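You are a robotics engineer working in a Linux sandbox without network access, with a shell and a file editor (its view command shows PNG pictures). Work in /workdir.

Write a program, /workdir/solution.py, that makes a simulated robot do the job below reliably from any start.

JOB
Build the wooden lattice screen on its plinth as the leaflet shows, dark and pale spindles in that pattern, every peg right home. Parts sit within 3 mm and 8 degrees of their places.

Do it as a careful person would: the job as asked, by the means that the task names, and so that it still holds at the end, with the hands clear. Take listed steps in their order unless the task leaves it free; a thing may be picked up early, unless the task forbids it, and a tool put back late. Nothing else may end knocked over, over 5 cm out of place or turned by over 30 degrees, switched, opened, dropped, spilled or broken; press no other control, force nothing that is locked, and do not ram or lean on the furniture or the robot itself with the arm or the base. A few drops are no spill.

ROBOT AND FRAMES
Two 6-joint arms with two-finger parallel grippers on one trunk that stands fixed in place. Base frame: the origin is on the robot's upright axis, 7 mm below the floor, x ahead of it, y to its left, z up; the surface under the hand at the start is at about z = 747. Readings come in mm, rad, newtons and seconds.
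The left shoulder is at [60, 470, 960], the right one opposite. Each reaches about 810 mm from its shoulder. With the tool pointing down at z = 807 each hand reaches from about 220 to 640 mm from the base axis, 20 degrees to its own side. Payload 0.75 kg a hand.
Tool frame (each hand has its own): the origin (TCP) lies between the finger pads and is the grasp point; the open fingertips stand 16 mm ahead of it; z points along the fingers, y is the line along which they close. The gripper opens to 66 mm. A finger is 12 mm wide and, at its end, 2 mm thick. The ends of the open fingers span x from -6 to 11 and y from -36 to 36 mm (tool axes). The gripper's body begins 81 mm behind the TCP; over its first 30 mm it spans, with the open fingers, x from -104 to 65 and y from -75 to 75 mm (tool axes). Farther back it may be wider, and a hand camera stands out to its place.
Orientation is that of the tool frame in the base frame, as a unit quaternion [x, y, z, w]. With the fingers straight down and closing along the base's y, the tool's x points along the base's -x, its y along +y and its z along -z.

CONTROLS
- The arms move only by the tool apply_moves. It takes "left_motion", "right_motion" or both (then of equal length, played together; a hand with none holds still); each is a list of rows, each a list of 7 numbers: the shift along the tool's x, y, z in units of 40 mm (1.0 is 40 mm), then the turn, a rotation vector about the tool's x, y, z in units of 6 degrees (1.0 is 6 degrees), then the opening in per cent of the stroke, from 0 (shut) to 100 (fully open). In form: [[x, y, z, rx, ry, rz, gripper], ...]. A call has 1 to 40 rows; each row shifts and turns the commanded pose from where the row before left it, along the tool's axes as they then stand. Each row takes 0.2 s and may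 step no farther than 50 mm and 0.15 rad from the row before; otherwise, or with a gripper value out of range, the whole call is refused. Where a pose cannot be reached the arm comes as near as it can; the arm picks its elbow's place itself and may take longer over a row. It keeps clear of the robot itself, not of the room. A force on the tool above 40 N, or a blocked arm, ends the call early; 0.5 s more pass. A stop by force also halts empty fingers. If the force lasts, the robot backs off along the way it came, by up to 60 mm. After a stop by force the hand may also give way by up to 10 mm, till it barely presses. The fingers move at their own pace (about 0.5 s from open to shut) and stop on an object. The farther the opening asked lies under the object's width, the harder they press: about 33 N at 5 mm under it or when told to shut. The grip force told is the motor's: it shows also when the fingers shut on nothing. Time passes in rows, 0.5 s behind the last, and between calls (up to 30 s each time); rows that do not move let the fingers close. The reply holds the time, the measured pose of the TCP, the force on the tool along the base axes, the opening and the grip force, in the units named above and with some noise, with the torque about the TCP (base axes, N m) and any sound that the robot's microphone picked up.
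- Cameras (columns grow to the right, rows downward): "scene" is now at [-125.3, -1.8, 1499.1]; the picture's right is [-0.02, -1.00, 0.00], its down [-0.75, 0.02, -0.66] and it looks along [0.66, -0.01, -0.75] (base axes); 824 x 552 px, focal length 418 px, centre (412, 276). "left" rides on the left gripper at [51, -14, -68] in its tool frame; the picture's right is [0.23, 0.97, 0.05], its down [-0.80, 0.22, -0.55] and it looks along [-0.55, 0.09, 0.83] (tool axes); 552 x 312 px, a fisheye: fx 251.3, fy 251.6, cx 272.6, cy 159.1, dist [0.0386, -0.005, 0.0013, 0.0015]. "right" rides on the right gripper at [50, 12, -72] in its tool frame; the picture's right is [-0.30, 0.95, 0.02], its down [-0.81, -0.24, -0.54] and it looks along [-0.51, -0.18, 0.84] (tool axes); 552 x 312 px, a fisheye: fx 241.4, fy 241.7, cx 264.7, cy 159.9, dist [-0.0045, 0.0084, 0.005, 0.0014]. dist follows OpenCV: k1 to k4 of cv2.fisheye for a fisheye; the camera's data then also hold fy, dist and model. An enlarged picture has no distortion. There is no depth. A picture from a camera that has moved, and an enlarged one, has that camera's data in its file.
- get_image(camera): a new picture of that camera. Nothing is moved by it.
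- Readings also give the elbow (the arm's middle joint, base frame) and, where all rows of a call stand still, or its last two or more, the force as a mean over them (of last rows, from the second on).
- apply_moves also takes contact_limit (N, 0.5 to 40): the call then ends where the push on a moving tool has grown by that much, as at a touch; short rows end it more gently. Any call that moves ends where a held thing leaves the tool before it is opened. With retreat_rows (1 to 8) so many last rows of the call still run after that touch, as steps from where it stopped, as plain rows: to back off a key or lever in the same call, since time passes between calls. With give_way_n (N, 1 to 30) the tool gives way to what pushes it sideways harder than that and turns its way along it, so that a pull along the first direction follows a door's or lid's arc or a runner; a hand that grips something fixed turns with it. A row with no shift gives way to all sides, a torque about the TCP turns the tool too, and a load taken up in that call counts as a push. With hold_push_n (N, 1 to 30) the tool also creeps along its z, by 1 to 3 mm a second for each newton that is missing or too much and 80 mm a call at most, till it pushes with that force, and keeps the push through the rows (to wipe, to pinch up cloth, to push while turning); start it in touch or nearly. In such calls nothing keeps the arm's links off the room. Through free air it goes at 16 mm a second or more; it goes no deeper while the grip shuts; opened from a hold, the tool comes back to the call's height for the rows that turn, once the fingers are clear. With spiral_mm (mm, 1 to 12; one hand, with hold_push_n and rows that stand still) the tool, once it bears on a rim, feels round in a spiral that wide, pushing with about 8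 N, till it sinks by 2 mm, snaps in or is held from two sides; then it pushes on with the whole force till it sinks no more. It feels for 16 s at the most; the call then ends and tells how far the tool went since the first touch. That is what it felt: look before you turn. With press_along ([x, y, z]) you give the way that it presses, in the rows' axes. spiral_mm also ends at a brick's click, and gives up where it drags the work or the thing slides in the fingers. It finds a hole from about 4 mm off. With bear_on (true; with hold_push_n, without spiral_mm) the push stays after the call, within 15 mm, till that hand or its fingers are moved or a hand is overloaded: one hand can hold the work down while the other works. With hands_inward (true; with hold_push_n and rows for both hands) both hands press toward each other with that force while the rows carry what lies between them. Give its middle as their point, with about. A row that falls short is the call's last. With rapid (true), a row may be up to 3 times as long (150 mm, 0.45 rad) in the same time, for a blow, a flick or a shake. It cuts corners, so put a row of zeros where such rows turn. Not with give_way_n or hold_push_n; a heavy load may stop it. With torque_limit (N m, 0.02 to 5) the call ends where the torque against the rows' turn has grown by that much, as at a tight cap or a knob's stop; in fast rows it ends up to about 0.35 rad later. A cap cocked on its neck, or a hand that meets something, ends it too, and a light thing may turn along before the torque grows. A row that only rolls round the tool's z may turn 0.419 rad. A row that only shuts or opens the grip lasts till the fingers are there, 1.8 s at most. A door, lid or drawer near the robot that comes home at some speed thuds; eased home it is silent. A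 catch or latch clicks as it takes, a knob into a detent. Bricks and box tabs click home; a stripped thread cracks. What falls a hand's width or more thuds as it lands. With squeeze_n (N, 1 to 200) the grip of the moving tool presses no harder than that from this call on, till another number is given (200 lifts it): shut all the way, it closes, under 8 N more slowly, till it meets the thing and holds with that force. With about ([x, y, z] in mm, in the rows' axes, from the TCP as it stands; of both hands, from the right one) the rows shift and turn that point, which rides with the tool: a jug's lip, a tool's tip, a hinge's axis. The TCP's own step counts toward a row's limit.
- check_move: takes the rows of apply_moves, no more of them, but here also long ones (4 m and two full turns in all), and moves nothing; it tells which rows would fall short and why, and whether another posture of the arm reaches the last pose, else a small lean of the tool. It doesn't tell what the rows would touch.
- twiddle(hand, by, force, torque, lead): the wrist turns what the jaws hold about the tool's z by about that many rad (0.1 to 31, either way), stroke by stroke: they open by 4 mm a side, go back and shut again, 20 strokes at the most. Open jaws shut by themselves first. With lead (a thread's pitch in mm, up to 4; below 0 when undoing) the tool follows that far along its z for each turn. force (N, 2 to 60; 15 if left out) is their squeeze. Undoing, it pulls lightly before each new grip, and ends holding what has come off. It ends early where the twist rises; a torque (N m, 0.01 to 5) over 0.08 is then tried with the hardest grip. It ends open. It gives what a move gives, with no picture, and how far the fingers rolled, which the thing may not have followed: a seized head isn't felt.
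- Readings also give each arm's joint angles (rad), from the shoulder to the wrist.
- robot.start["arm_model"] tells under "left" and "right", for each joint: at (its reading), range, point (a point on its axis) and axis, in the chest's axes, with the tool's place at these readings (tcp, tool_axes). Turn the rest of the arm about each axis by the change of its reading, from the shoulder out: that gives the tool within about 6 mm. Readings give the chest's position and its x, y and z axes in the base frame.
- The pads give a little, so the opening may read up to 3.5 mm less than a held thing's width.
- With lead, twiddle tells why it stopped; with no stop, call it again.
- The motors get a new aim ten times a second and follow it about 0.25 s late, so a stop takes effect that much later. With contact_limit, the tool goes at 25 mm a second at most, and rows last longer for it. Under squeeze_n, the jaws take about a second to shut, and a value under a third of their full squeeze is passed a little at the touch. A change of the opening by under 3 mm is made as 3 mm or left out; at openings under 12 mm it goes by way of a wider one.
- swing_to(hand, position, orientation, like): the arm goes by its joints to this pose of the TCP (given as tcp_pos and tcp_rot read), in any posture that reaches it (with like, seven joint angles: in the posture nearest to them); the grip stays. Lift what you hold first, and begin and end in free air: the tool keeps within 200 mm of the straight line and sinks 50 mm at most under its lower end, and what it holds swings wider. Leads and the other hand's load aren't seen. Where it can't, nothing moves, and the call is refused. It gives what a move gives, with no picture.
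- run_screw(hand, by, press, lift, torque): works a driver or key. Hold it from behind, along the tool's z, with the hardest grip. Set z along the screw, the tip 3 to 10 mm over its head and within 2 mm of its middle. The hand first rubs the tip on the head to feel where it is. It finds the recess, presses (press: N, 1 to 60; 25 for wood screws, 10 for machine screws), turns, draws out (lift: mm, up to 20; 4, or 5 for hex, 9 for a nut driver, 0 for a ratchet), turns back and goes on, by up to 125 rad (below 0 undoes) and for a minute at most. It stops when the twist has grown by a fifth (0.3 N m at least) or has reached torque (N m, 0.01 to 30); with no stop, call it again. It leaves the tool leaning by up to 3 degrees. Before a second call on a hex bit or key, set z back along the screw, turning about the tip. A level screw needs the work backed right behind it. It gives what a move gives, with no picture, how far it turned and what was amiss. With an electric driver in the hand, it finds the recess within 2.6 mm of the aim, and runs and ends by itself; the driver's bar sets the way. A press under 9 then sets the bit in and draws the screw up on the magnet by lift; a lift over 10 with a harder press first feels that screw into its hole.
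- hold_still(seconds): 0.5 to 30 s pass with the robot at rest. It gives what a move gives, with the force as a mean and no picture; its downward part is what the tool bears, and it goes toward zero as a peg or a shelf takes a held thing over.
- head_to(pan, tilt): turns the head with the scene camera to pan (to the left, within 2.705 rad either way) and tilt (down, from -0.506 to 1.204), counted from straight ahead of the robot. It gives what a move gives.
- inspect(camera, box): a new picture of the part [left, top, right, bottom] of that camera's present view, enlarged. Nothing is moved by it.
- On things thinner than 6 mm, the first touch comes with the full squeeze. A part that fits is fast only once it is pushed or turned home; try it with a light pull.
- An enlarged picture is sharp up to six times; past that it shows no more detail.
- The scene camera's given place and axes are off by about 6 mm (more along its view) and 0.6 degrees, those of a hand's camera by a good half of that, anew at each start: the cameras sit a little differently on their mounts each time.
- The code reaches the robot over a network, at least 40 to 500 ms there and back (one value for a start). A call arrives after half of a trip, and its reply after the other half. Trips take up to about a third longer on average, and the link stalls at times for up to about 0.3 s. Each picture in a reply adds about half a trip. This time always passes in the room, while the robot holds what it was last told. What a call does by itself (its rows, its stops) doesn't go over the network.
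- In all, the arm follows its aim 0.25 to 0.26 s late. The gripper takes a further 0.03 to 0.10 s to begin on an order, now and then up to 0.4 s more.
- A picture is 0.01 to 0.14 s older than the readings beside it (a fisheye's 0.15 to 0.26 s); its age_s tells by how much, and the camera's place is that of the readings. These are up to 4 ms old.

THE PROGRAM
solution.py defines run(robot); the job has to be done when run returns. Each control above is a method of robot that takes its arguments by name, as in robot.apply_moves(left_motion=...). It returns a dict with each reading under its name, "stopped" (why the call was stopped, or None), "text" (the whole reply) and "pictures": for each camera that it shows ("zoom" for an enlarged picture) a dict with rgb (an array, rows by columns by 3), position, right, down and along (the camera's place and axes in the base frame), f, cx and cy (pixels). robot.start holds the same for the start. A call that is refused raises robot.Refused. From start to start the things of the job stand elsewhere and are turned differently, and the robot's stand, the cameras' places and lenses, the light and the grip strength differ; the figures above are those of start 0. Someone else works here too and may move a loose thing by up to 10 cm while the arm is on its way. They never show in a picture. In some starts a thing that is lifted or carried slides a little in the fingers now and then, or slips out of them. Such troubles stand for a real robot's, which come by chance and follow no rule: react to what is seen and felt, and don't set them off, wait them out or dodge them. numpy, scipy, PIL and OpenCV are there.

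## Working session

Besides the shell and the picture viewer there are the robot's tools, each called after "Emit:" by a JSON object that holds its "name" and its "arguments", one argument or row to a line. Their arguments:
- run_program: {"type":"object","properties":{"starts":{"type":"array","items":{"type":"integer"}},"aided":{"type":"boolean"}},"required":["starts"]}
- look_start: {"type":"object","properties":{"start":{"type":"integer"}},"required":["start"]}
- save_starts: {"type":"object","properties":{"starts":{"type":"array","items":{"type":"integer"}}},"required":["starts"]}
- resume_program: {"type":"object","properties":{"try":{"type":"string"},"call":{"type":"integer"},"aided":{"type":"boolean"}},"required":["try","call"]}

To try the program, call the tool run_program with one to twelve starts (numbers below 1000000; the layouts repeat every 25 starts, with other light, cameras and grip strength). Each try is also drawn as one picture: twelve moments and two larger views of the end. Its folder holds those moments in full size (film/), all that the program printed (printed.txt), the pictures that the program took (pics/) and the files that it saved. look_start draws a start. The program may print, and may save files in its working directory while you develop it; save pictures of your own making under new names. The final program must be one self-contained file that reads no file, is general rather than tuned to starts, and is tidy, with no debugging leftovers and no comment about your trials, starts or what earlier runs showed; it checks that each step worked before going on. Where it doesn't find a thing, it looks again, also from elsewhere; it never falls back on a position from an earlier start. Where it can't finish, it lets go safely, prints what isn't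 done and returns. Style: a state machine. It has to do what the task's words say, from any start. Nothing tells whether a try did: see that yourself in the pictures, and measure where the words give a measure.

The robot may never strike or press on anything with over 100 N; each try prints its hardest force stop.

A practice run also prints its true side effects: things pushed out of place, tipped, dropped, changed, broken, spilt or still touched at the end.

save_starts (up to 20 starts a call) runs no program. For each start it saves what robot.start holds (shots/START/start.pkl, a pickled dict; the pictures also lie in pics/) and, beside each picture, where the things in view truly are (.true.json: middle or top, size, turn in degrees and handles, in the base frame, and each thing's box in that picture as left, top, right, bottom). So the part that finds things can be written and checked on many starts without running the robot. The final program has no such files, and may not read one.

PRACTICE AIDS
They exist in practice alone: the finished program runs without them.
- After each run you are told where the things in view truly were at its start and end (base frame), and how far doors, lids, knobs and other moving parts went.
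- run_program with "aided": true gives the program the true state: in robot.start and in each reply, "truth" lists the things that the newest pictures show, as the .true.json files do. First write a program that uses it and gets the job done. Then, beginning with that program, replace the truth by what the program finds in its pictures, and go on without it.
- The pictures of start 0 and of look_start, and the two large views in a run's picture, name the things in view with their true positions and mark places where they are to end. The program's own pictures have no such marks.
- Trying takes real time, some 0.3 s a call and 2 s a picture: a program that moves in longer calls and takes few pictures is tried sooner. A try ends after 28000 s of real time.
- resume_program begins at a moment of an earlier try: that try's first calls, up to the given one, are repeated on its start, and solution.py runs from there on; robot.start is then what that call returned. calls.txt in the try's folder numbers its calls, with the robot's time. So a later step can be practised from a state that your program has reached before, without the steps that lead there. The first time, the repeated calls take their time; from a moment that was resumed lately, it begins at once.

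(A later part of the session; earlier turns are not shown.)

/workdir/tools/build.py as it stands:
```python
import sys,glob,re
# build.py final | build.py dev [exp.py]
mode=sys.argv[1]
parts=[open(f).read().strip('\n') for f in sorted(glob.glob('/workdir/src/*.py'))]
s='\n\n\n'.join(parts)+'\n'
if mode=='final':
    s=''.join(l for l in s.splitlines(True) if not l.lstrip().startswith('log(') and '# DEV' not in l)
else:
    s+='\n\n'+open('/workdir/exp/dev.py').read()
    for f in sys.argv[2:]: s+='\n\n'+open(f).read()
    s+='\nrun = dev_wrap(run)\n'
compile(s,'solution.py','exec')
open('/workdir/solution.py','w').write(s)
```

```bash
cd /workdir && wc -l src/* && python3 tools/build.py dev && python3 tools/names.py && ls runs | tail -5; df -h /workdir | tail -1; free -m
```

```text
   114 src/00_geometry.py
    77 src/10_camera.py
   274 src/20_arm.py
   193 src/30_mat.py
   217 src/40_shapes.py
   196 src/50_fitting.py
    59 src/60_leaflet.py
   317 src/62_finding.py
   296 src/70_planning.py
   211 src/75_bench.py
   488 src/80_builder.py
  2442 total
undefined set()
attrs ['__dict__', '__module__', 'apply_moves', 'basename', 'default_rng', 'flush', 'format_exc', 'get_image', 'head_to', 'hold_still', 'inspect', 'solve', 'stdout', 'svd', 'swing_to']
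unused ['__getattr__', 'on_level', 'greenness', 'persistent_id', 'persistent_load', 'resume', '__str__', '__call__']
024_start21
024_start22
024_start23
024_start6
024_start8
/dev/vda        252G  7.0G   75G   9% /
               total        used        free      shared  buff/cache   available
Mem:            3984         344        3695          13         138        3640
Swap:              0           0           0
```

```bash
cd /workdir && cat src/80_builder.py | head -520
```

```text
# ---------------------------------------------------------------- the job

ENTRY = {"spindle": 9.0, "bar": 9.0, "stile": 12.0, "rail": 28.0, "crest": 10.0}
# How a stile takes the tongues of the bars. Each stage has its rows, the stile's turn, how far its foremost lip
# reaches past the end of the lower and the upper tongue, and how far that lip pushes each of them aside.
TURN_IN = np.array([(0, 0.5, -4, -4, -3.5, -4.5), (0, 0.5, 2.6, 2.3, -3.5, -4.5), (4, 0.5, 2.6, 2.3, 3, 2),
                    (7, 0.22, 2.8, 2.3, 3.5, 2.5), (2, 0.2, 4.2, 2.8, 3.3, 2.5), (6, 0.2, 4.2, 2.8, -0.5, 3.5),
                    (4, 0.1, 4.5, 4.5, -0.5, 0)])


def places_of(pattern, shapes, plinth):
    """The places of the parts on the plinth, in the order of the leaflet."""
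    steps = []
    for row, tones in enumerate(pattern):
        if row:
            steps.append(("bar", None, 0, 4 + 60 * row))
        steps += [("spindle", tones[k], COLUMNS[k], 44 + 60 * row) for k in (0, 3, 1, 2)]
    steps += [("stile", None, x, 24) for x in POSTS] + [("rail", None, 0, 184), ("crest", None, 0, 202)]
    return [Place(kind, shapes[kind], tone, plinth, frame(about_z(np.pi * (x > 0)), plinth.shape.scale * np.array([x, 0, z])))
            for kind, tone, x, z in steps]


class Builder:
    """The state machine. Each state returns the next one, and a setback leads to recover."""

    def __init__(self, robot):
        self.bench = Bench(robot)
        self.views, self.pattern = None, None
        self.job, self.arm, self.grip, self.error = None, None, None, np.eye(4)
        self.setbacks, self.searches, self.tries, self.shunned = 0, 0, 0, []

    def run(self):
        state = self.calibrate
        while state is not None:
            checkpoint(self, state)  # DEV
            try:
                state = state()
            except (Setback, self.bench.robot.Refused) as setback:
                print(f"In state {state.__name__}: {setback}.")
                log("SETBACK", state.__name__, setback)
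                self.setbacks += 1
                state = self.recover if self.setbacks < 10 else self.give_up

    # getting ready

    def calibrate(self):
        self.views = self.bench.calibrate()
        return self.read_leaflet

    def read_leaflet(self):
        bench = self.bench
        for radius in (260, 300, 235, 350):
            view = bench.head.look(carry(bench.mat.pose, [300, 0, 0]), radius)
            corners = card_corners(view)
            self.pattern = None if corners is None else read_pattern(view, corners)
            if self.pattern is not None:
                bench.fixtures.append(card_in_room(view, corners, bench.mat.z))
                return self.survey
        raise Setback("the leaflet cannot be read")

    def survey(self):
        bench = self.bench
        mosaic = bench.mosaic(bench.mat.pose)
        bench.find_plinth(mosaic, self.views)
        bench.find_loose(mosaic, self.views)
        bench.places = places_of(self.pattern, bench.shapes, bench.plinth)
        self.views = None  # DEV
        return self.choose

    # fetching a part

    @property
    def to_do(self):
        return [place for place in self.bench.places if not place.filled]

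    def stops_for(self, part, arms):
        """Where a part may wait near some arms: on the mat, or a stile also in a rack's free socket."""
        bench = self.bench
        stops = open_places(part, bench.mat, arms, bench.things, 1 if part.kind == "stile" else 2)
        for rack, k in itertools.product([thing for thing in bench.loose if thing.kind == "rack"], range(8)):
            socket = Place("stile", part.shape, None, rack, frame(about_z(k * np.pi / 4), part.shape.scale * STILE_HOLE))
            if part.kind == "stile" and not overlaps(socket, [thing for thing in bench.loose if thing not in (part, rack)]):
                stops.append(socket)
        return stops

    def plan(self, parts, places):
        """The cheapest transfer, with the more stops to choose from the harder it is."""
        bench = self.bench
        job = Transfer(bench.arms, parts, places, bench.things, self.shunned)
        if job.cost > 4.5:
            job.add_stops(self.stops_for(parts[0], bench.arms))
        if job.cost > 9:
            job.add_stops([stop for arm in bench.arms for stop in self.stops_for(parts[0], [arm])])
        job.stances = job.obstacles = job.onward = None  # DEV
        return job if job.take else None

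    def plan_aside(self, thing, spot):
        """A transfer that takes a thing away from a spot."""
        stops = [stop for arm in self.bench.arms for stop in self.stops_for(thing, [arm])]
        return self.plan([thing], [stop for stop in stops if norm(stop.skin - spot).min() > 90])

    def choose(self):
        """Plans how a part gets to the next place. What is in the way is moved aside first."""
        if not self.to_do:
            return self.finish
        place, loose = self.to_do[0], [thing for thing in self.bench.loose if thing.kind != "rack"]
        parts = [thing for thing in loose if str(thing) == str(place)]
        parts.sort(key=lambda part: part.middle @ place.pose[:3, 0])
        choices = [[part] for part in parts] if place.kind == "stile" or len(parts) < 2 else [parts]
        stray = next((thing for thing in loose if gaps(thing.skin, solids_of([place])).min() < 3), None)
        if stray is None:
            self.job = next(filter(None, (self.plan(choice, [place]) for choice in choices)), None)
        else:
            self.job = self.plan([stray], [place]) if stray in parts else self.plan_aside(stray, place.middle)
        if self.job is None and self.searches:
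            pairs = [(norm(thing.skin - part.middle).min(), thing, part) for part in parts for thing in loose if thing is not part]
            jobs = (self.plan_aside(thing, part.middle) for gap, thing, part in sorted(pairs, key=lambda pair: pair[0]) if gap < 80)
            self.job = next(filter(None, jobs), None)
        if self.job is None:
            return self.search
        self.arm, self.tries = self.job.take.arm, 0
        log("JOB", len(self.bench.built), self.job.take.thing, self.arm.side, "cost %.1f" % self.job.cost, self.job.take.hold.name, "from", self.job.take.thing.middle, "to", self.job.give.thing.middle, "" if self.job.give.thing is place else "VIA", self.job.take.joints, self.job.give.joints)
        return self.approach

    def approach(self):
        """Brings the open hand over the part, and checks that the part is still there."""
        bench, arm, take = self.bench, self.arm, self.job.take
        for other in bench.arms:
            if other is not arm:
                bench.park(other)
        bench.travel(arm, take.hover)
        arm.set_grip(take.opening)
        part, others = take.thing, [thing for thing in bench.loose + bench.built if thing is not take.thing]
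        views = [arm.look(), bench.head.look(part.middle, part.size / 2 + 25)]
        self.shunned.append(take.tool)
        reckoned = views[0].pose
        self.error = bench.register(views[0]).pose @ inverse(reckoned)
        fit = Fit(part.shape, part.pose, (1.5, 1.5, 1, *[150 / part.size] * 3), views, solids_of(others), frame(position=part.middle))
        log("  refit", [(len(s.weights), round(float(s.weights.mean()), 2)) for s in fit.sights], deg6(step_between(part.pose, fit.pose)), "err", carry(self.error, part.middle) - part.middle)
        note_sights(fit.sights)  # DEV
        if fit.quality < 0.42:
            bench.loose.remove(part)
            raise Setback(f"the {part.kind} is no longer where it was")
        part.pose = fit.pose
        return self.grasp

    def grasp(self):
        arm, take = self.arm, self.job.take
        tool = inverse(self.error) @ take.thing.pose @ take.relative
        slack = (1.2, 1.2, 1.2, 0.02, 0.02, 0.02)
        arm.glide(shifted(tool, 0.55 * take.way_out))
        arm.settle(shifted(tool, 0.5 * take.way_out), PINCH, (1.5, 1.5, 5, 0.03, 0.03, 0.03))
        arm.glide(tool, 8)
        miss = arm.settle(tool, PINCH, slack, 3)
        log("  at part", deg6(miss))
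        if norm(miss[:3]) > 5:
            raise Setback(f"the fingers do not get round the {take.thing.kind}")
        self.grip = inverse(take.relative)
        self.bench.loose.remove(take.thing)
        arm.set_grip(0)
        log("  shut", arm.opening, take.hold.width)
        self.check_grip()
        arm.glide(shifted(arm.pose, 42 * UP), 10)
        self.check_grip()
        self.shunned.pop()
        return self.redirect if take.hold.skewed else self.carry

    @property
    def gripped(self):
        return -6 < self.arm.opening - self.job.take.hold.width < 3

    def check_grip(self):
        if not self.gripped:
            raise Setback(f"the {self.job.take.thing} does not sit in the fingers")

    @property
    def held(self):
        """The part in the fingers, in the arm's reckoning."""
        part = self.job.take.thing
        return Thing(part.kind, part.shape, self.arm.pose @ self.grip, part.tone)

    @property
    def load(self):
        """Points of the part in the fingers, in the tool frame."""
        return np.zeros((0, 3)) if self.grip is None else carry(self.grip, self.held.shape.skin[::5])

    def doubt(self, size):
        """How the part may have moved in the fingers."""
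        turns = (2, 6, 2) if self.held.kind == "spindle" else (1.2, 2, 1)
        return Doubt(self.arm.pose @ PINCH, size * np.array([2, 0.7, 2, *turns]))

    def carry(self):
        """Brings the part over its place."""
        give, place = self.job.give, self.job.give.thing
        over = self.arm.reach(shifted(give.tool, self.offset(ENTRY[place.kind] + 16, 20)), give.joints)
        if over is None:
            raise Setback("the place is out of reach")
        self.bench.travel(self.arm, over, self.load)
        if self.arm.empty:
            raise Setback(f"the {place} has slipped out of the fingers")
        return self.align if place.pegged else self.set_down

    # fitting it

    @property
    def place(self):
        return self.job.give.thing

    @property
    def entry(self):
        return ENTRY[self.place.kind] * self.place.shape.scale

    def offset(self, height, outward=0.0):
        """From the place to a point over it. A stile comes from outside, for the bars' tongues to enter its groove."""
        return height * UP - outward * self.place.pose[:3, 0] * self.place.tongued

    def gauge(self, size):
        """Measures the held part against its place. Returns how far its ends are from theirs, in the base's axes."""
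        self.check_grip()
        place = self.job.give.thing
        gauging = self.bench.gauge(self.arm, place, self.held, self.doubt(size))
        if gauging.quality < 0.4:
            gauging = self.bench.gauge(self.arm, place, self.held, self.doubt(3))
        if gauging.quality < 0.35:
            raise Setback(f"the {place.kind} in the fingers cannot be made out")
        self.error, self.grip = gauging.error, inverse(self.arm.pose) @ gauging.pose
        return misfit(place, self.error @ gauging.pose)

    def tool_for(self, pose):
        """The tool pose that puts the held part at a pose."""
        return inverse(self.error) @ pose @ inverse(self.grip)

    @property
    def foot(self):
        """The point of the held part that meets its seat first."""
        ends = carry(self.held.pose, ends_of(self.place.shape))
        return ends[ends[:, 2].argmin()] if self.place.kind in ("spindle", "stile") else ends.mean(0)

    @property
    def inward(self):
        """The way to aim off, since the soft arm lets a peg that meets something slip the other way."""
        return unit((self.arm.links(self.arm.joints)[1] + 0.1 * self.arm.shoulder - 1.1 * self.foot) * [1, 1, 0])

    @property
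    def height(self):
        """How far the held part is over its place."""
        return misfit(self.place, self.error @ self.held.pose)[:, 2].mean()

    def bring(self, offset, step=6.0, precision=None, free=True):
        """Moves the held part to an offset from its place, and trims it there to within so many mm."""
        arm, place = self.arm, self.place
        tool = self.tool_for(shifted(nearest_twin(place, self.held.pose), offset))
        arm.glide(tool, step, free)
        if precision is not None:
            turns = {"spindle": (0.05, 0.05, 0.2), "stile": (0.015, 0.015, 0.06)}.get(place.kind, (0.02, 0.02, 0.008))
            miss = arm.settle(tool, frame(position=local(arm.pose, self.foot)), precision * np.array([1, 1, 2.5, *turns]), 7)
            log("  trimmed", deg6(miss))
        log("  brought", offset, "now", misfit(place, self.error @ self.held.pose).ravel(), "out", unit((self.foot - arm.shoulder)[:2]))

    def align(self):
        """Lines the part up just over its holes."""
        outward = 11 * ((self.gauge(1) @ self.offset(0, 1)).mean() > 4)
        if norm(step_between(self.tool_for(nearest_twin(self.place, self.held.pose)), self.job.give.tool)[3:]) > 0.25:
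            self.lift_clear()
            return self.redirect
        self.bring(self.offset(self.entry + 7, outward))
        self.gauge(0.4)
        return self.engage if outward else self.insert

    def at_tongues(self, stage, side, sway=0.0):
        """The tool pose for a stage of turning a stile in from one side, with the bars off their places by sway."""
        _, yaw, reach_low, reach_high, push_low, push_high = stage
        scale = self.place.shape.scale
        lean = np.array([side * (push_low - push_high), reach_high - reach_low + 0.5 * sway, 0]) / 60
        lip = frame(turn(lean) @ about_z(side * yaw),
                    (6 * scale + reach_low + 0.5 * sway, side * (push_low - 4 * scale), 50 * scale))
        stile = frame(position=scale * np.array([-12, 4.5 * side, -50]) + (self.entry + 6) * UP)
        return self.tool_for(self.place.pose @ lip @ stile)

    def engage(self):
        """Lays one lip of the stile's groove against the tongues, and turns the other lip round them."""
        arm, inward, side = self.arm, self.place.pose[:3, 0], (-1, 1)[self.job.give.lead_in]
        arm.glide(self.at_tongues(TURN_IN[0], side))
        self.gauge(0.5)
        sway = self.bench.sway(inward)
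        beside = self.at_tongues(TURN_IN[1], side, sway)
        arm.glide(beside, 3)
        miss = arm.settle(beside, frame(position=local(arm.pose, self.held.middle)), (0.8, 0.8, 2, 0.012, 0.012, 0.05))
        stages = np.vstack([np.linspace(last, stage, int(stage[0]) + 1)[1:] for last, stage in zip(TURN_IN[1:], TURN_IN[2:])])
        arm.follow([arm.nearest_posture(self.at_tongues(stage, side, sway), arm.joints) for stage in stages], False)
        log("  turned", miss[:2] @ self.place.pose[:2, :2], step_between(self.at_tongues(TURN_IN[-1], side, sway) @ self.grip @ frame(position=60 * UP), self.held.pose @ frame(position=60 * UP))[:3] @ self.place.pose[:3, :3])
        if self.bench.sway(inward) - sway < 1.4:
            return self.insert
        arm.glide(self.at_tongues(TURN_IN[-1] - [0, 0, 9, 9, 0, 0], side), 2)
        return self.try_again

    def enter(self, mouth):
        """Lowers the part past the height at which pegs meet their holes, and works them in. Returns whether they went."""
        self.bring((mouth - 5) * UP + 0.8 * self.inward, 2.5, free=False)
        for push in (0.2, 0.5):
            if self.height > mouth - 2.5:
                forces = [push * self.inward + side * np.cross(UP, self.inward) - 2 * UP for side in (0, 0, 0.3, -0.3, 0)]
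                self.arm.press(self.foot, forces)
                log("  pressed", misfit(self.place, self.error @ self.held.pose).ravel())
        return self.height < mouth - 2.5

    def insert(self):
        """Lowers the part home. If a peg misses its hole, the part is lifted again."""
        self.bring((self.entry + 3) * UP + 0.5 * self.inward, 3, 0.55)
        entered = self.enter(self.entry)
        if entered and self.place.kind == "rail":
            misses = self.gauge(0.6)
            log("  half", misses.ravel())
            entered = misses[:, 2].max() < self.entry - 1.5 and self.enter(ENTRY["spindle"])
        if entered:
            self.bring(-0.5 * UP, 3, free=False)
        misses = self.gauge(0.6)
        log("  inserted", misses.ravel())
        if misses[:, 2].max() < 4.5 and norm(misses[:, :2]).min() < 2.5 and norm(misses[:, :2]).max() < 6:
            return self.release
        self.arm.glide(shifted(self.arm.pose, (self.entry + 8 - misses[:, 2].min()) * UP), 5)
        return self.try_again

    def try_again(self):
        self.tries += 1
        log("AGAIN", self.tries)
        if self.tries > 5:
            self.shunned.append(self.job.give.tool)
            raise Setback(f"the {self.place} does not go home")
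        return self.align

    def measure_grip(self):
        """Measures how the part sits in the fingers, even if it has turned far in them."""
        bench, arm, part = self.bench, self.arm, self.held
        views = [arm.look(), bench.head.look(part.middle, part.size / 2 + 25)]
        reckoned, doubt, fits = views[0].pose, self.doubt(1.5), []
        self.error = bench.register(views[0]).pose @ inverse(reckoned)
        squared = inverse(self.job.take.hold.square) @ self.job.take.hold.tool @ self.grip
        for pivot in np.radians([0, -20, 20, -40, 40, -60, 60]):
            for grip in [self.grip, squared][:1 + self.job.take.hold.skewed]:
                start = self.error @ doubt.about @ frame(about_y(pivot)) @ inverse(PINCH) @ grip
                fits.append(Fit(part.shape, start, doubt.spread, views, about=doubt.about))
            if best_fit(fits).quality > 0.55:
                break
        fit = best_fit(fits)
        log("  held", [round(f.quality, 2) for f in fits], deg6(step_between(part.pose, fit.pose)))
        note_sights(fit.sights)  # DEV
        if fit.quality > 0.35:
            self.grip = inverse(self.error @ arm.pose) @ fit.pose

    def set_down(self):
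        """Sets the part on the mat."""
        self.measure_grip()
        self.bring(5 * UP, precision=1.0)
        self.bring(-1 * UP, 2)
        return self.release

    def release(self):
        arm, give = self.arm, self.job.give
        arm.set_grip(give.opening)
        self.grip = None
        arm.glide(shifted(arm.pose, give.way_out), 10)
        return self.check

    def check(self):
        """Sees that the part sits in its place, now that the hand is off it."""
        bench, place = self.bench, self.place
        views = [self.arm.look(), bench.head.look(place.middle, place.size / 2 + 25)]
        views[0].pose = self.error @ views[0].pose
        fit = Fit(place.shape, place.pose, (1, 1, 1.5, *[120 / place.size] * 3), views,
                  solids_of(bench.built + bench.loose, -0.2), frame(position=place.middle))
        misses = misfit(place, fit.pose)
        log("  check", [(len(s.weights), round(float(s.weights.mean()), 2)) for s in fit.sights], misses.ravel())
        note_sights(fit.sights)  # DEV
        if fit.quality < 0.35:
            raise Setback(f"the {place} is not where it was let go")
        if place.base is not bench.plinth or norm(misses).max() > 3.5:
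            bench.loose.append(Thing(place.kind, place.shape, fit.pose, place.tone))
            if place.base is bench.plinth:
                raise Setback(f"the {place} does not sit right")
            return self.choose
        place.filled = True
        self.setbacks, self.searches = max(self.setbacks - 2, 0), 0
        return self.choose if self.to_do and self.to_do[0].kind == place.kind == "spindle" else self.review

    def review(self):
        """Looks the screen over before more is put on it."""
        self.bench.park(self.arm)
        before = self.to_do
        self.bench.review()
        if self.to_do != before:
            raise Setback("parts have left their places")
        return self.choose

    # setbacks and ends

    def lift_clear(self):
        """Takes the hand up and away from what it is at, with what it holds."""
        arm = self.arm
        if arm.empty:
            self.grip = None
        if self.grip is None:
            ways = [45 * unit(UP - arm.pose[:3, 2])]
        else:
            ways = [35 * UP, self.offset(5, 20)]
        for way in ways if Obstacles(self.bench.things).clearance(arm_balls(arm, arm.joints, tool_balls(arm, self.load))) < 30 else []:
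            path = arm.line(arm.pose, shifted(arm.pose, way), 6, arm.joints)
            if path is not None:
                arm.follow(path, False)

    def recover(self):
        """Gets the hands out of the way, and takes stock of the screen and of all that lies about."""
        bench, views = self.bench, []
        if not bench.places:
            return self.calibrate
        if self.arm is not None:
            spot = np.r_[self.arm.pose[:2, 3], bench.mat.z + 20]
            self.lift_clear()
            bench.park(self.arm, self.load)
        for arm in bench.arms:
            bench.park(arm)
        mosaic = bench.mosaic(bench.mat.pose)
        bench.follow_plinth(mosaic)
        bench.review()
        if self.arm is not None and self.grip is None:
            views = bench.views_round(self.arm, spot)
        bench.find_loose(mosaic, views)
        return self.choose if self.grip is None else self.redirect

    def redirect(self):
        """Plans anew for the part as it now sits in the fingers: to its place at first, or else to the mat."""
        bench, arm, place = self.bench, self.arm, self.place
        self.measure_grip()
        self.tries += 1
        places = open_places(self.held, bench.mat, [arm], bench.things, 2)
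        is_open = gaps(place.skin, solids_of(bench.loose)).min(initial=FAR) > 3 and place not in self.to_do[1:]
        if self.tries < 4 and self.gripped and is_open:
            places.insert(0, place)
        hold, obstacles = Hold(inverse(self.grip), self.job.take.hold.width), Obstacles(bench.things)
        for place in places:
            give = best_stance(arm, place, hold, obstacles)
            if give is not None:
                self.job.give = give
                log("REDIRECT", place.middle, give.cost)
                return self.carry
        return self.put_back

    def put_back(self):
        """Takes the part back to where it came from."""
        arm, take = self.arm, self.job.take
        self.bench.travel(arm, arm.nearest_posture(shifted(take.tool, 42 * UP), take.joints), self.load)
        arm.glide(take.tool, 4, False)
        arm.set_grip(take.opening)
        self.grip = None
        arm.glide(shifted(arm.pose, take.way_out), 10)
        return self.recover

    def search(self):
        """Looks again for a part that is missing or cannot be got at, each time from other places."""
        bench = self.bench
        log("SEARCH", self.searches, self.to_do[0])
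        if self.searches == len(SEARCH_SPOTS):
            return self.give_up
        spot, self.searches = SEARCH_SPOTS[self.searches], self.searches + 1
        views = [view for arm in bench.arms for view in bench.views_round(arm, bench.on_side(arm, spot))]
        bench.find_loose(bench.mosaic(bench.mat.pose), views)
        return self.choose

    def finish(self):
        for arm in self.bench.arms:
            self.bench.park(arm)
        print("The lattice screen is built.")

    def give_up(self):
        """Lets go safely, and tells what is not done."""
        try:
            if self.grip is not None:
                self.lift_clear()
                self.put_back()
            for arm in self.bench.arms if self.bench.fixtures else []:
                self.bench.park(arm)
        except (Setback, self.bench.robot.Refused) as setback:
            print(f"While letting go: {setback}.")
        print("The screen is not finished. Not in place:", ", ".join(map(str, self.to_do)) or "any part")


def run(robot):
    Builder(robot).run()
```

Emit:
{"name": "run_program", "arguments": {
  "starts": [33,45,28,38,43,47]
}}

```text
start 33: the program ran to its end; ended at 1888 s after 1129 calls; force stops 0; side effects: none; picture: runs/025_start33/film.png
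truly, at the start (base frame, mm): screen plinth middle [559.0, 45.0, 758.0], turned -97.0 degrees; grooved stile middle [396.0, 317.0, 852.0], turned 77.0 degrees; grooved stile middle [481.0, -301.0, 852.0], turned 139.0 degrees; dark spindle middle [432.0, -269.0, 775.0], turned 36.0 degrees; pale spindle middle [372.0, 341.0, 780.0], turned -9.0 degrees; pale spindle middle [441.0, 442.0, 775.0], turned 110.0 degrees; dark spindle middle [523.0, -369.0, 775.0], turned 136.0 degrees; turned bar middle [338.0, 36.0, 756.0], turned -74.0 degrees; pale spindle middle [382.0, -298.0, 775.0], turned 48.0 degrees; dark spindle middle [617.0, 434.0, 756.0], turned 14.0 degrees; dark spindle middle [480.0, -215.0, 775.0], turned 57.0 degrees; pale spindle middle [475.0, 372.0, 783.0], turned 91.0 degrees; turned bar middle [415.0, 8.0, 756.0], turned -70.0 degrees; dark spindle middle [559.0, -285.0, 783.0], turned 125.0 degrees; pale spindle middle [535.0, 373.0, 783.0], turned 91.0 degrees; pale spindle middle [589.0, -343.0, 775.0], turned 22.0 degrees
truly, at the end (base frame, mm): screen plinth middle [560.0, 45.0, 758.0], turned -97.0 degrees; grooved stile middle [575.0, 174.0, 859.0], turned -97.0 degrees; grooved stile middle [545.0, -83.0, 859.0], turned 84.0 degrees; dark spindle middle [550.0, -32.0, 789.0], turned 23.0 degrees; pale spindle middle [651.0, -64.0, 756.0], turned 2.0 degrees; pale spindle middle [562.0, 71.0, 789.0], turned 128.0 degrees; dark spindle middle [656.0, 111.0, 756.0], turned 7.0 degrees; turned bar middle [560.0, 46.0, 819.0], turned -97.0 degrees; pale spindle middle [550.0, -32.0, 849.0], turned 40.0 degrees; dark spindle middle [562.0, 71.0, 849.0], turned -75.0 degrees; dark spindle middle [536.0, -267.0, 770.0], turned 178.0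 degrees; pale spindle middle [556.0, 20.0, 789.0], turned 119.0 degrees; turned bar middle [470.0, 75.0, 756.0], turned -99.0 degrees; dark spindle middle [568.0, 122.0, 907.0], turned -100.0 degrees; pale spindle middle [568.0, 123.0, 849.0], turned 98.0 degrees; pale spindle middle [413.0, -77.0, 756.0], turned -68.0 degrees
In state review: parts have left their places.
The screen is not finished. Not in place: dark spindle, pale spindle, rail, crest

start 45: the program ran to its end; ended at 1199 s after 927 calls; force stops 0; side effects: none; picture: runs/025_start45/film.png
truly, at the start (base frame, mm): screen plinth middle [487.0, -200.0, 765.0], turned -95.0 degrees; grooved stile middle [637.0, 124.0, 855.0], turned 33.0 degrees; grooved stile middle [487.0, -455.0, 855.0], turned 104.0 degrees; dark spindle middle [290.0, -443.0, 781.0], turned 91.0 degrees; pale spindle middle [399.0, 203.0, 781.0], turned 131.0 degrees; pale spindle middle [519.0, 213.0, 781.0], turned -130.0 degrees; dark spindle middle [338.0, -593.0, 781.0], turned -17.0 degrees; turned bar middle [293.0, -133.0, 763.0], turned 76.0 degrees; pale spindle middle [256.0, -493.0, 781.0], turned 125.0 degrees; dark spindle middle [478.0, 137.0, 779.0], turned 6.0 degrees; dark spindle middle [358.0, -491.0, 789.0], turned -159.0 degrees; pale spindle middle [597.0, 28.0, 763.0], turned 174.0 degrees; turned bar middle [354.0, -171.0, 763.0], turned 69.0 degrees; dark spindle middle [413.0, -475.0, 789.0], turned 132.0 degrees; pale spindle middle [508.0, 39.0, 770.0], turned -179.0 degrees; pale spindle middle [431.0, -569.0, 781.0], turned -71.0 degrees
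truly, at the end (base frame, mm): screen plinth middle [487.0, -200.0, 765.0], turned -95.0 degrees; grooved stile middle [477.0, -324.0, 862.0], turned 85.0 degrees; grooved stile middle [497.0, -76.0, 862.0], turned -96.0 degrees; dark spindle middle [489.0, -175.0, 853.0], turned 53.0 degrees; pale spindle middle [493.0, -126.0, 853.0], turned 134.0 degrees; pale spindle middle [481.0, -274.0, 853.0], turned 165.0 degrees; dark spindle middle [493.0, -126.0, 795.0], turned 84.0 degrees; turned bar middle [487.0, -200.0, 824.0], turned 85.0 degrees; pale spindle middle [485.0, -225.0, 795.0], turned -130.0 degrees; dark spindle middle [481.0, -274.0, 910.0], turned -171.0 degrees; dark spindle middle [485.0, -225.0, 853.0], turned -145.0 degrees; pale spindle middle [485.0, -225.0, 910.0], turned -77.0 degrees; turned bar middle [487.0, -200.0, 881.0], turned 85.0 degrees; dark spindle middle [481.0, -274.0, 795.0], turned -174.0 degrees; pale spindle middle [489.0, -175.0, 910.0], turned -109.0 degrees; pale spindle middle [489.0, -175.0, 795.0], turned -7.0 degrees
The lattice screen is built.

start 28: the program ran to its end; ended at 1432 s after 1178 calls; force stops 0; side effects: none; picture: runs/025_start28/film.png
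truly, at the start (base frame, mm): screen plinth middle [542.0, -109.0, 757.0], turned -97.0 degrees; grooved stile middle [507.0, 193.0, 849.0], turned 155.0 degrees; grooved stile middle [377.0, -433.0, 849.0], turned -90.0 degrees; dark spindle middle [325.0, -312.0, 773.0], turned 63.0 degrees; pale spindle middle [510.0, 292.0, 773.0], turned 84.0 degrees; pale spindle middle [564.0, 327.0, 773.0], turned -135.0 degrees; dark spindle middle [519.0, -404.0, 778.0], turned 142.0 degrees; turned bar middle [376.0, -59.0, 755.0], turned 83.0 degrees; pale spindle middle [285.0, -355.0, 773.0], turned 55.0 degrees; dark spindle middle [441.0, 258.0, 773.0], turned 6.0 degrees; dark spindle middle [421.0, -335.0, 773.0], turned -43.0 degrees; pale spindle middle [629.0, 144.0, 773.0], turned 17.0 degrees; turned bar middle [441.0, -57.0, 755.0], turned 65.0 degrees; dark spindle middle [495.0, -349.0, 773.0], turned -117.0 degrees; pale spindle middle [543.0, 137.0, 759.0], turned -8.0 degrees; pale spindle middle [463.0, -504.0, 773.0], turned 180.0 degrees
truly, at the end (base frame, mm): screen plinth middle [543.0, -109.0, 757.0], turned -97.0 degrees; grooved stile middle [559.0, 18.0, 856.0], turned -97.0 degrees; grooved stile middle [527.0, -235.0, 856.0], turned 83.0 degrees; dark spindle middle [553.0, -32.0, 788.0], turned 157.0 degrees; pale spindle middle [552.0, -32.0, 847.0], turned 87.0 degrees; pale spindle middle [534.0, -184.0, 847.0], turned 159.0 degrees; dark spindle middle [546.0, -83.0, 847.0], turned 89.0 degrees; turned bar middle [543.0, -108.0, 876.0], turned 83.0 degrees; pale spindle middle [546.0, -83.0, 788.0], turned 176.0 degrees; dark spindle middle [552.0, -33.0, 905.0], turned 7.0 degrees; dark spindle middle [534.0, -184.0, 788.0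], turned -44.0 degrees; pale spindle middle [546.0, -83.0, 905.0], turned -19.0 degrees; turned bar middle [543.0, -108.0, 817.0], turned 83.0 degrees; dark spindle middle [540.0, -133.0, 847.0], turned -141.0 degrees; pale spindle middle [540.0, -134.0, 905.0], turned -14.0 degrees; pale spindle middle [540.0, -134.0, 788.0], turned -167.0 degrees
In state check: the pale spindle is not where it was let go.
In state approach: the crest is no longer where it was.
The screen is not finished. Not in place: crest

start 38: the program ran to its end; ended at 1506 s after 1019 calls; force stops 0; side effects: none; picture: runs/025_start38/film.png
truly, at the start (base frame, mm): screen plinth middle [496.0, -4.0, 762.0], turned -82.0 degrees; grooved stile middle [403.0, 259.0, 856.0], turned -119.0 degrees; grooved stile middle [384.0, -377.0, 856.0], turned -86.0 degrees; dark spindle middle [583.0, -363.0, 787.0], turned 94.0 degrees; pale spindle middle [464.0, -371.0, 787.0], turned 171.0 degrees; pale spindle middle [456.0, 359.0, 779.0], turned 173.0 degrees; dark spindle middle [450.0, -431.0, 779.0], turned 102.0 degrees; turned bar middle [334.0, -68.0, 760.0], turned 90.0 degrees; pale spindle middle [548.0, -341.0, 784.0], turned 102.0 degrees; dark spindle middle [601.0, 281.0, 787.0], turned -159.0 degrees; dark spindle middle [454.0, -276.0, 779.0], turned -109.0 degrees; pale spindle middle [612.0, 238.0, 779.0], turned -128.0 degrees; turned bar middle [393.0, -13.0, 760.0], turned 91.0 degrees; dark spindle middle [595.0, 334.0, 787.0], turned -168.0 degrees; pale spindle middle [550.0, 304.0, 784.0], turned -113.0 degrees; pale spindle middle [585.0, -415.0, 779.0], turned -145.0 degrees
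truly, at the end (base frame, mm): screen plinth middle [496.0, -4.0, 762.0], turned -82.0 degrees; grooved stile middle [478.0, 124.0, 863.0], turned -81.0 degrees; grooved stile middle [514.0, -133.0, 863.0], turned 98.0 degrees; dark spindle middle [507.0, -81.0, 794.0], turned 150.0 degrees; pale spindle middle [507.0, -81.0, 853.0], turned 95.0 degrees; pale spindle middle [485.0, 73.0, 853.0], turned -158.0 degrees; dark spindle middle [499.0, -30.0, 853.0], turned -106.0 degrees; turned bar middle [496.0, -4.0, 824.0], turned 98.0 degrees; pale spindle middle [500.0, -30.0, 794.0], turned 30.0 degrees; dark spindle middle [492.0, 22.0, 853.0], turned 171.0 degrees; dark spindle middle [485.0, 73.0, 913.0], turned 19.0 degrees; pale spindle middle [499.0, -29.0, 913.0], turned 144.0 degrees; turned bar middle [496.0, -4.0, 883.0], turned 98.0 degrees; dark spindle middle [485.0, 72.0, 794.0], turned 149.0 degrees; pale spindle middle [492.0, 22.0, 913.0], turned -99.0 degrees; pale spindle middle [493.0, 21.0, 794.0], turned -137.0 degrees
In state review: parts have left their places.
The lattice screen is built.

start 43: the program ran to its end; ended at 967 s after 890 calls; force stops 0; side effects: none; picture: runs/025_start43/film.png
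truly, at the start (base frame, mm): screen plinth middle [422.0, 95.0, 762.0], turned -73.0 degrees; grooved stile middle [299.0, 371.0, 855.0], turned 112.0 degrees; grooved stile middle [315.0, -231.0, 855.0], turned -88.0 degrees; dark spindle middle [272.0, -226.0, 779.0], turned 117.0 degrees; pale spindle middle [232.0, 445.0, 779.0], turned 177.0 degrees; pale spindle middle [343.0, 516.0, 779.0], turned 178.0 degrees; dark spindle middle [352.0, -322.0, 779.0], turned -112.0 degrees; turned bar middle [253.0, 83.0, 760.0], turned -86.0 degrees; pale spindle middle [287.0, -336.0, 779.0], turned 62.0 degrees; dark spindle middle [457.0, 488.0, 760.0], turned 3.0 degrees; dark spindle middle [452.0, -215.0, 784.0], turned 156.0 degrees; pale spindle middle [338.0, 397.0, 784.0], turned -32.0 degrees; turned bar middle [308.0, 102.0, 760.0], turned -81.0 degrees; dark spindle middle [390.0, -262.0, 784.0], turned 54.0 degrees; pale spindle middle [351.0, 322.0, 768.0], turned -173.0 degrees; pale spindle middle [360.0, -205.0, 784.0], turned 35.0 degrees
truly, at the end (base frame, mm): screen plinth middle [422.0, 95.0, 762.0], turned -73.0 degrees; grooved stile middle [385.0, 218.0, 862.0], turned -73.0 degrees; grooved stile middle [459.0, -29.0, 862.0], turned 107.0 degrees; dark spindle middle [444.0, 21.0, 912.0], turned -91.0 degrees; pale spindle middle [429.0, 70.0, 793.0], turned -28.0 degrees; pale spindle middle [415.0, 119.0, 793.0], turned 174.0 degrees; dark spindle middle [429.0, 70.0, 853.0], turned 96.0 degrees; turned bar middle [422.0, 95.0, 882.0], turned -73.0 degrees; pale spindle middle [445.0, 20.0, 853.0], turned -43.0 degrees; dark spindle middle [400.0, 169.0, 912.0], turned 18.0 degrees; dark spindle middle [444.0, 21.0, 793.0], turned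 120.0 degrees; pale spindle middle [400.0, 168.0, 853.0], turned -14.0 degrees; turned bar middle [422.0, 95.0, 823.0], turned -73.0 degrees; dark spindle middle [414.0, 119.0, 853.0], turned 32.0 degrees; pale spindle middle [430.0, 70.0, 912.0], turned -57.0 degrees; pale spindle middle [415.0, 119.0, 912.0], turned -62.0 degrees
In state review: parts have left their places.
In state check: the crest does not sit right.
The lattice screen is built.

start 47: the program ran to its end; ended at 849 s after 765 calls; force stops 0; side effects: none; picture: runs/025_start47/film.png
truly, at the start (base frame, mm): screen plinth middle [470.0, -13.0, 764.0], turned 97.0 degrees; grooved stile middle [525.0, 301.0, 853.0], turned -89.0 degrees; grooved stile middle [363.0, -373.0, 853.0], turned -87.0 degrees; dark spindle middle [336.0, -293.0, 780.0], turned 106.0 degrees; pale spindle middle [250.0, 306.0, 780.0], turned 170.0 degrees; pale spindle middle [342.0, 356.0, 780.0], turned -56.0 degrees; dark spindle middle [547.0, -322.0, 778.0], turned 164.0 degrees; turned bar middle [275.0, -33.0, 762.0], turned 91.0 degrees; pale spindle middle [381.0, -456.0, 780.0], turned 20.0 degrees; dark spindle middle [295.0, 242.0, 780.0], turned 45.0 degrees; dark spindle middle [422.0, -273.0, 774.0], turned 36.0 degrees; pale spindle middle [475.0, 213.0, 780.0], turned -117.0 degrees; turned bar middle [336.0, -54.0, 762.0], turned 85.0 degrees; dark spindle middle [439.0, -369.0, 787.0], turned 93.0 degrees; pale spindle middle [390.0, 213.0, 780.0], turned 54.0 degrees; pale spindle middle [457.0, -407.0, 780.0], turned -179.0 degrees
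truly, at the end (base frame, mm): screen plinth middle [471.0, -12.0, 764.0], turned 97.0 degrees; grooved stile middle [455.0, 111.0, 860.0], turned -82.0 degrees; grooved stile middle [487.0, -135.0, 860.0], turned 97.0 degrees; dark spindle middle [474.0, -37.0, 851.0], turned -157.0 degrees; pale spindle middle [468.0, 12.0, 908.0], turned -121.0 degrees; pale spindle middle [480.0, -86.0, 851.0], turned -168.0 degrees; dark spindle middle [480.0, -86.0, 908.0], turned -106.0 degrees; turned bar middle [471.0, -12.0, 879.0], turned 97.0 degrees; pale spindle middle [474.0, -37.0, 794.0], turned -12.0 degrees; dark spindle middle [461.0, 61.0, 794.0], turned 3.0 degrees; dark spindle middle [461.0, 61.0, 908.0], turned -16.0 degrees; pale spindle middle [474.0, -37.0, 908.0], turned -89.0 degrees; turned bar middle [471.0, -12.0, 822.0], turned 97.0 degrees; dark spindle middle [480.0, -86.0, 794.0], turned 11.0 degrees; pale spindle middle [462.0, 61.0, 851.0], turned 82.0 degrees; pale spindle middle [467.0, 12.0, 794.0], turned 140.0 degrees
In state approach: the bar is no longer where it was.
The lattice screen is built.
```

```bash
cd /workdir
cp -r src src_v4; for s in 33 45 28 38 43 47; do echo "== $s"; grep -E "SETBACK|AGAIN|REDIRECT|SEARCH|TEXT" runs/025_start$s/out.txt | cut -c1-200; done
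```

```text
== 33
[249 447s] AGAIN 1
[264 467s] AGAIN 2
[280 488s] AGAIN 3
[484 826s] AGAIN 1
[758 1273s] TEXT heard: thud, thud
[792 1324s] SETBACK review parts have left their places
[804 1342s] TEXT right hand out of reach, approached as far as the arm can: row 27 (row 27: the arm would meet the robot's body; short by 6.0 mm and 0.035 rad)
[816 1359s] SEARCH 0 dark spindle
[906 1523s] SEARCH 0 dark spindle
[943 1580s] SEARCH 1 dark spindle
[978 1640s] SEARCH 2 dark spindle
[1012 1695s] SEARCH 3 dark spindle
[1046 1756s] SEARCH 4 dark spindle
[1080 1816s] SEARCH 5 dark spindle
[1115 1881s] SEARCH 6 dark spindle
== 45
[593 781s] REDIRECT [327.19 -21.5  764.49] 1.724502725185634
[854 1132s] AGAIN 1
== 28
[151 210s] AGAIN 1
[619 737s] REDIRECT [354.7  -85.72 752.93] 0.7811735102994242
[631 759s] SETBACK check the pale spindle is not where it was let go
[787 950s] AGAIN 1
[795 957s] REDIRECT [ 527.9  -236.84  852.64] 0.5033372594969899
[812 982s] AGAIN 3
[828 1003s] AGAIN 4
[844 1025s] AGAIN 5
[942 1138s] SETBACK approach the crest is no longer where it was
[967 1160s] SEARCH 0 crest
[1002 1203s] SEARCH 1 crest
[1036 1248s] SEARCH 2 crest
[1070 1290s] SEARCH 3 crest
[1104 1337s] SEARCH 4 crest
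[1138 1382s] SEARCH 5 crest
[1172 1429s] SEARCH 6 crest
== 38
[609 845s] TEXT heard: thud, thud
[628 867s] SETBACK review parts have left their places
[652 894s] SEARCH 0 dark spindle
[687 960s] SEARCH 1 dark spindle
[721 1035s] SEARCH 2 dark spindle
[755 1104s] SEARCH 3 dark spindle
[841 1275s] REDIRECT [398.92  77.64 779.56] 0.0973078529552119
[926 1395s] AGAIN 1
[949 1422s] AGAIN 2
== 43
[584 658s] AGAIN 1
[598 675s] TEXT heard: thud
[620 695s] SETBACK review parts have left their places
[827 916s] SETBACK check the crest does not sit right
== 47
[209 264s] AGAIN 1
[400 453s] SETBACK approach the bar is no longer where it was
```

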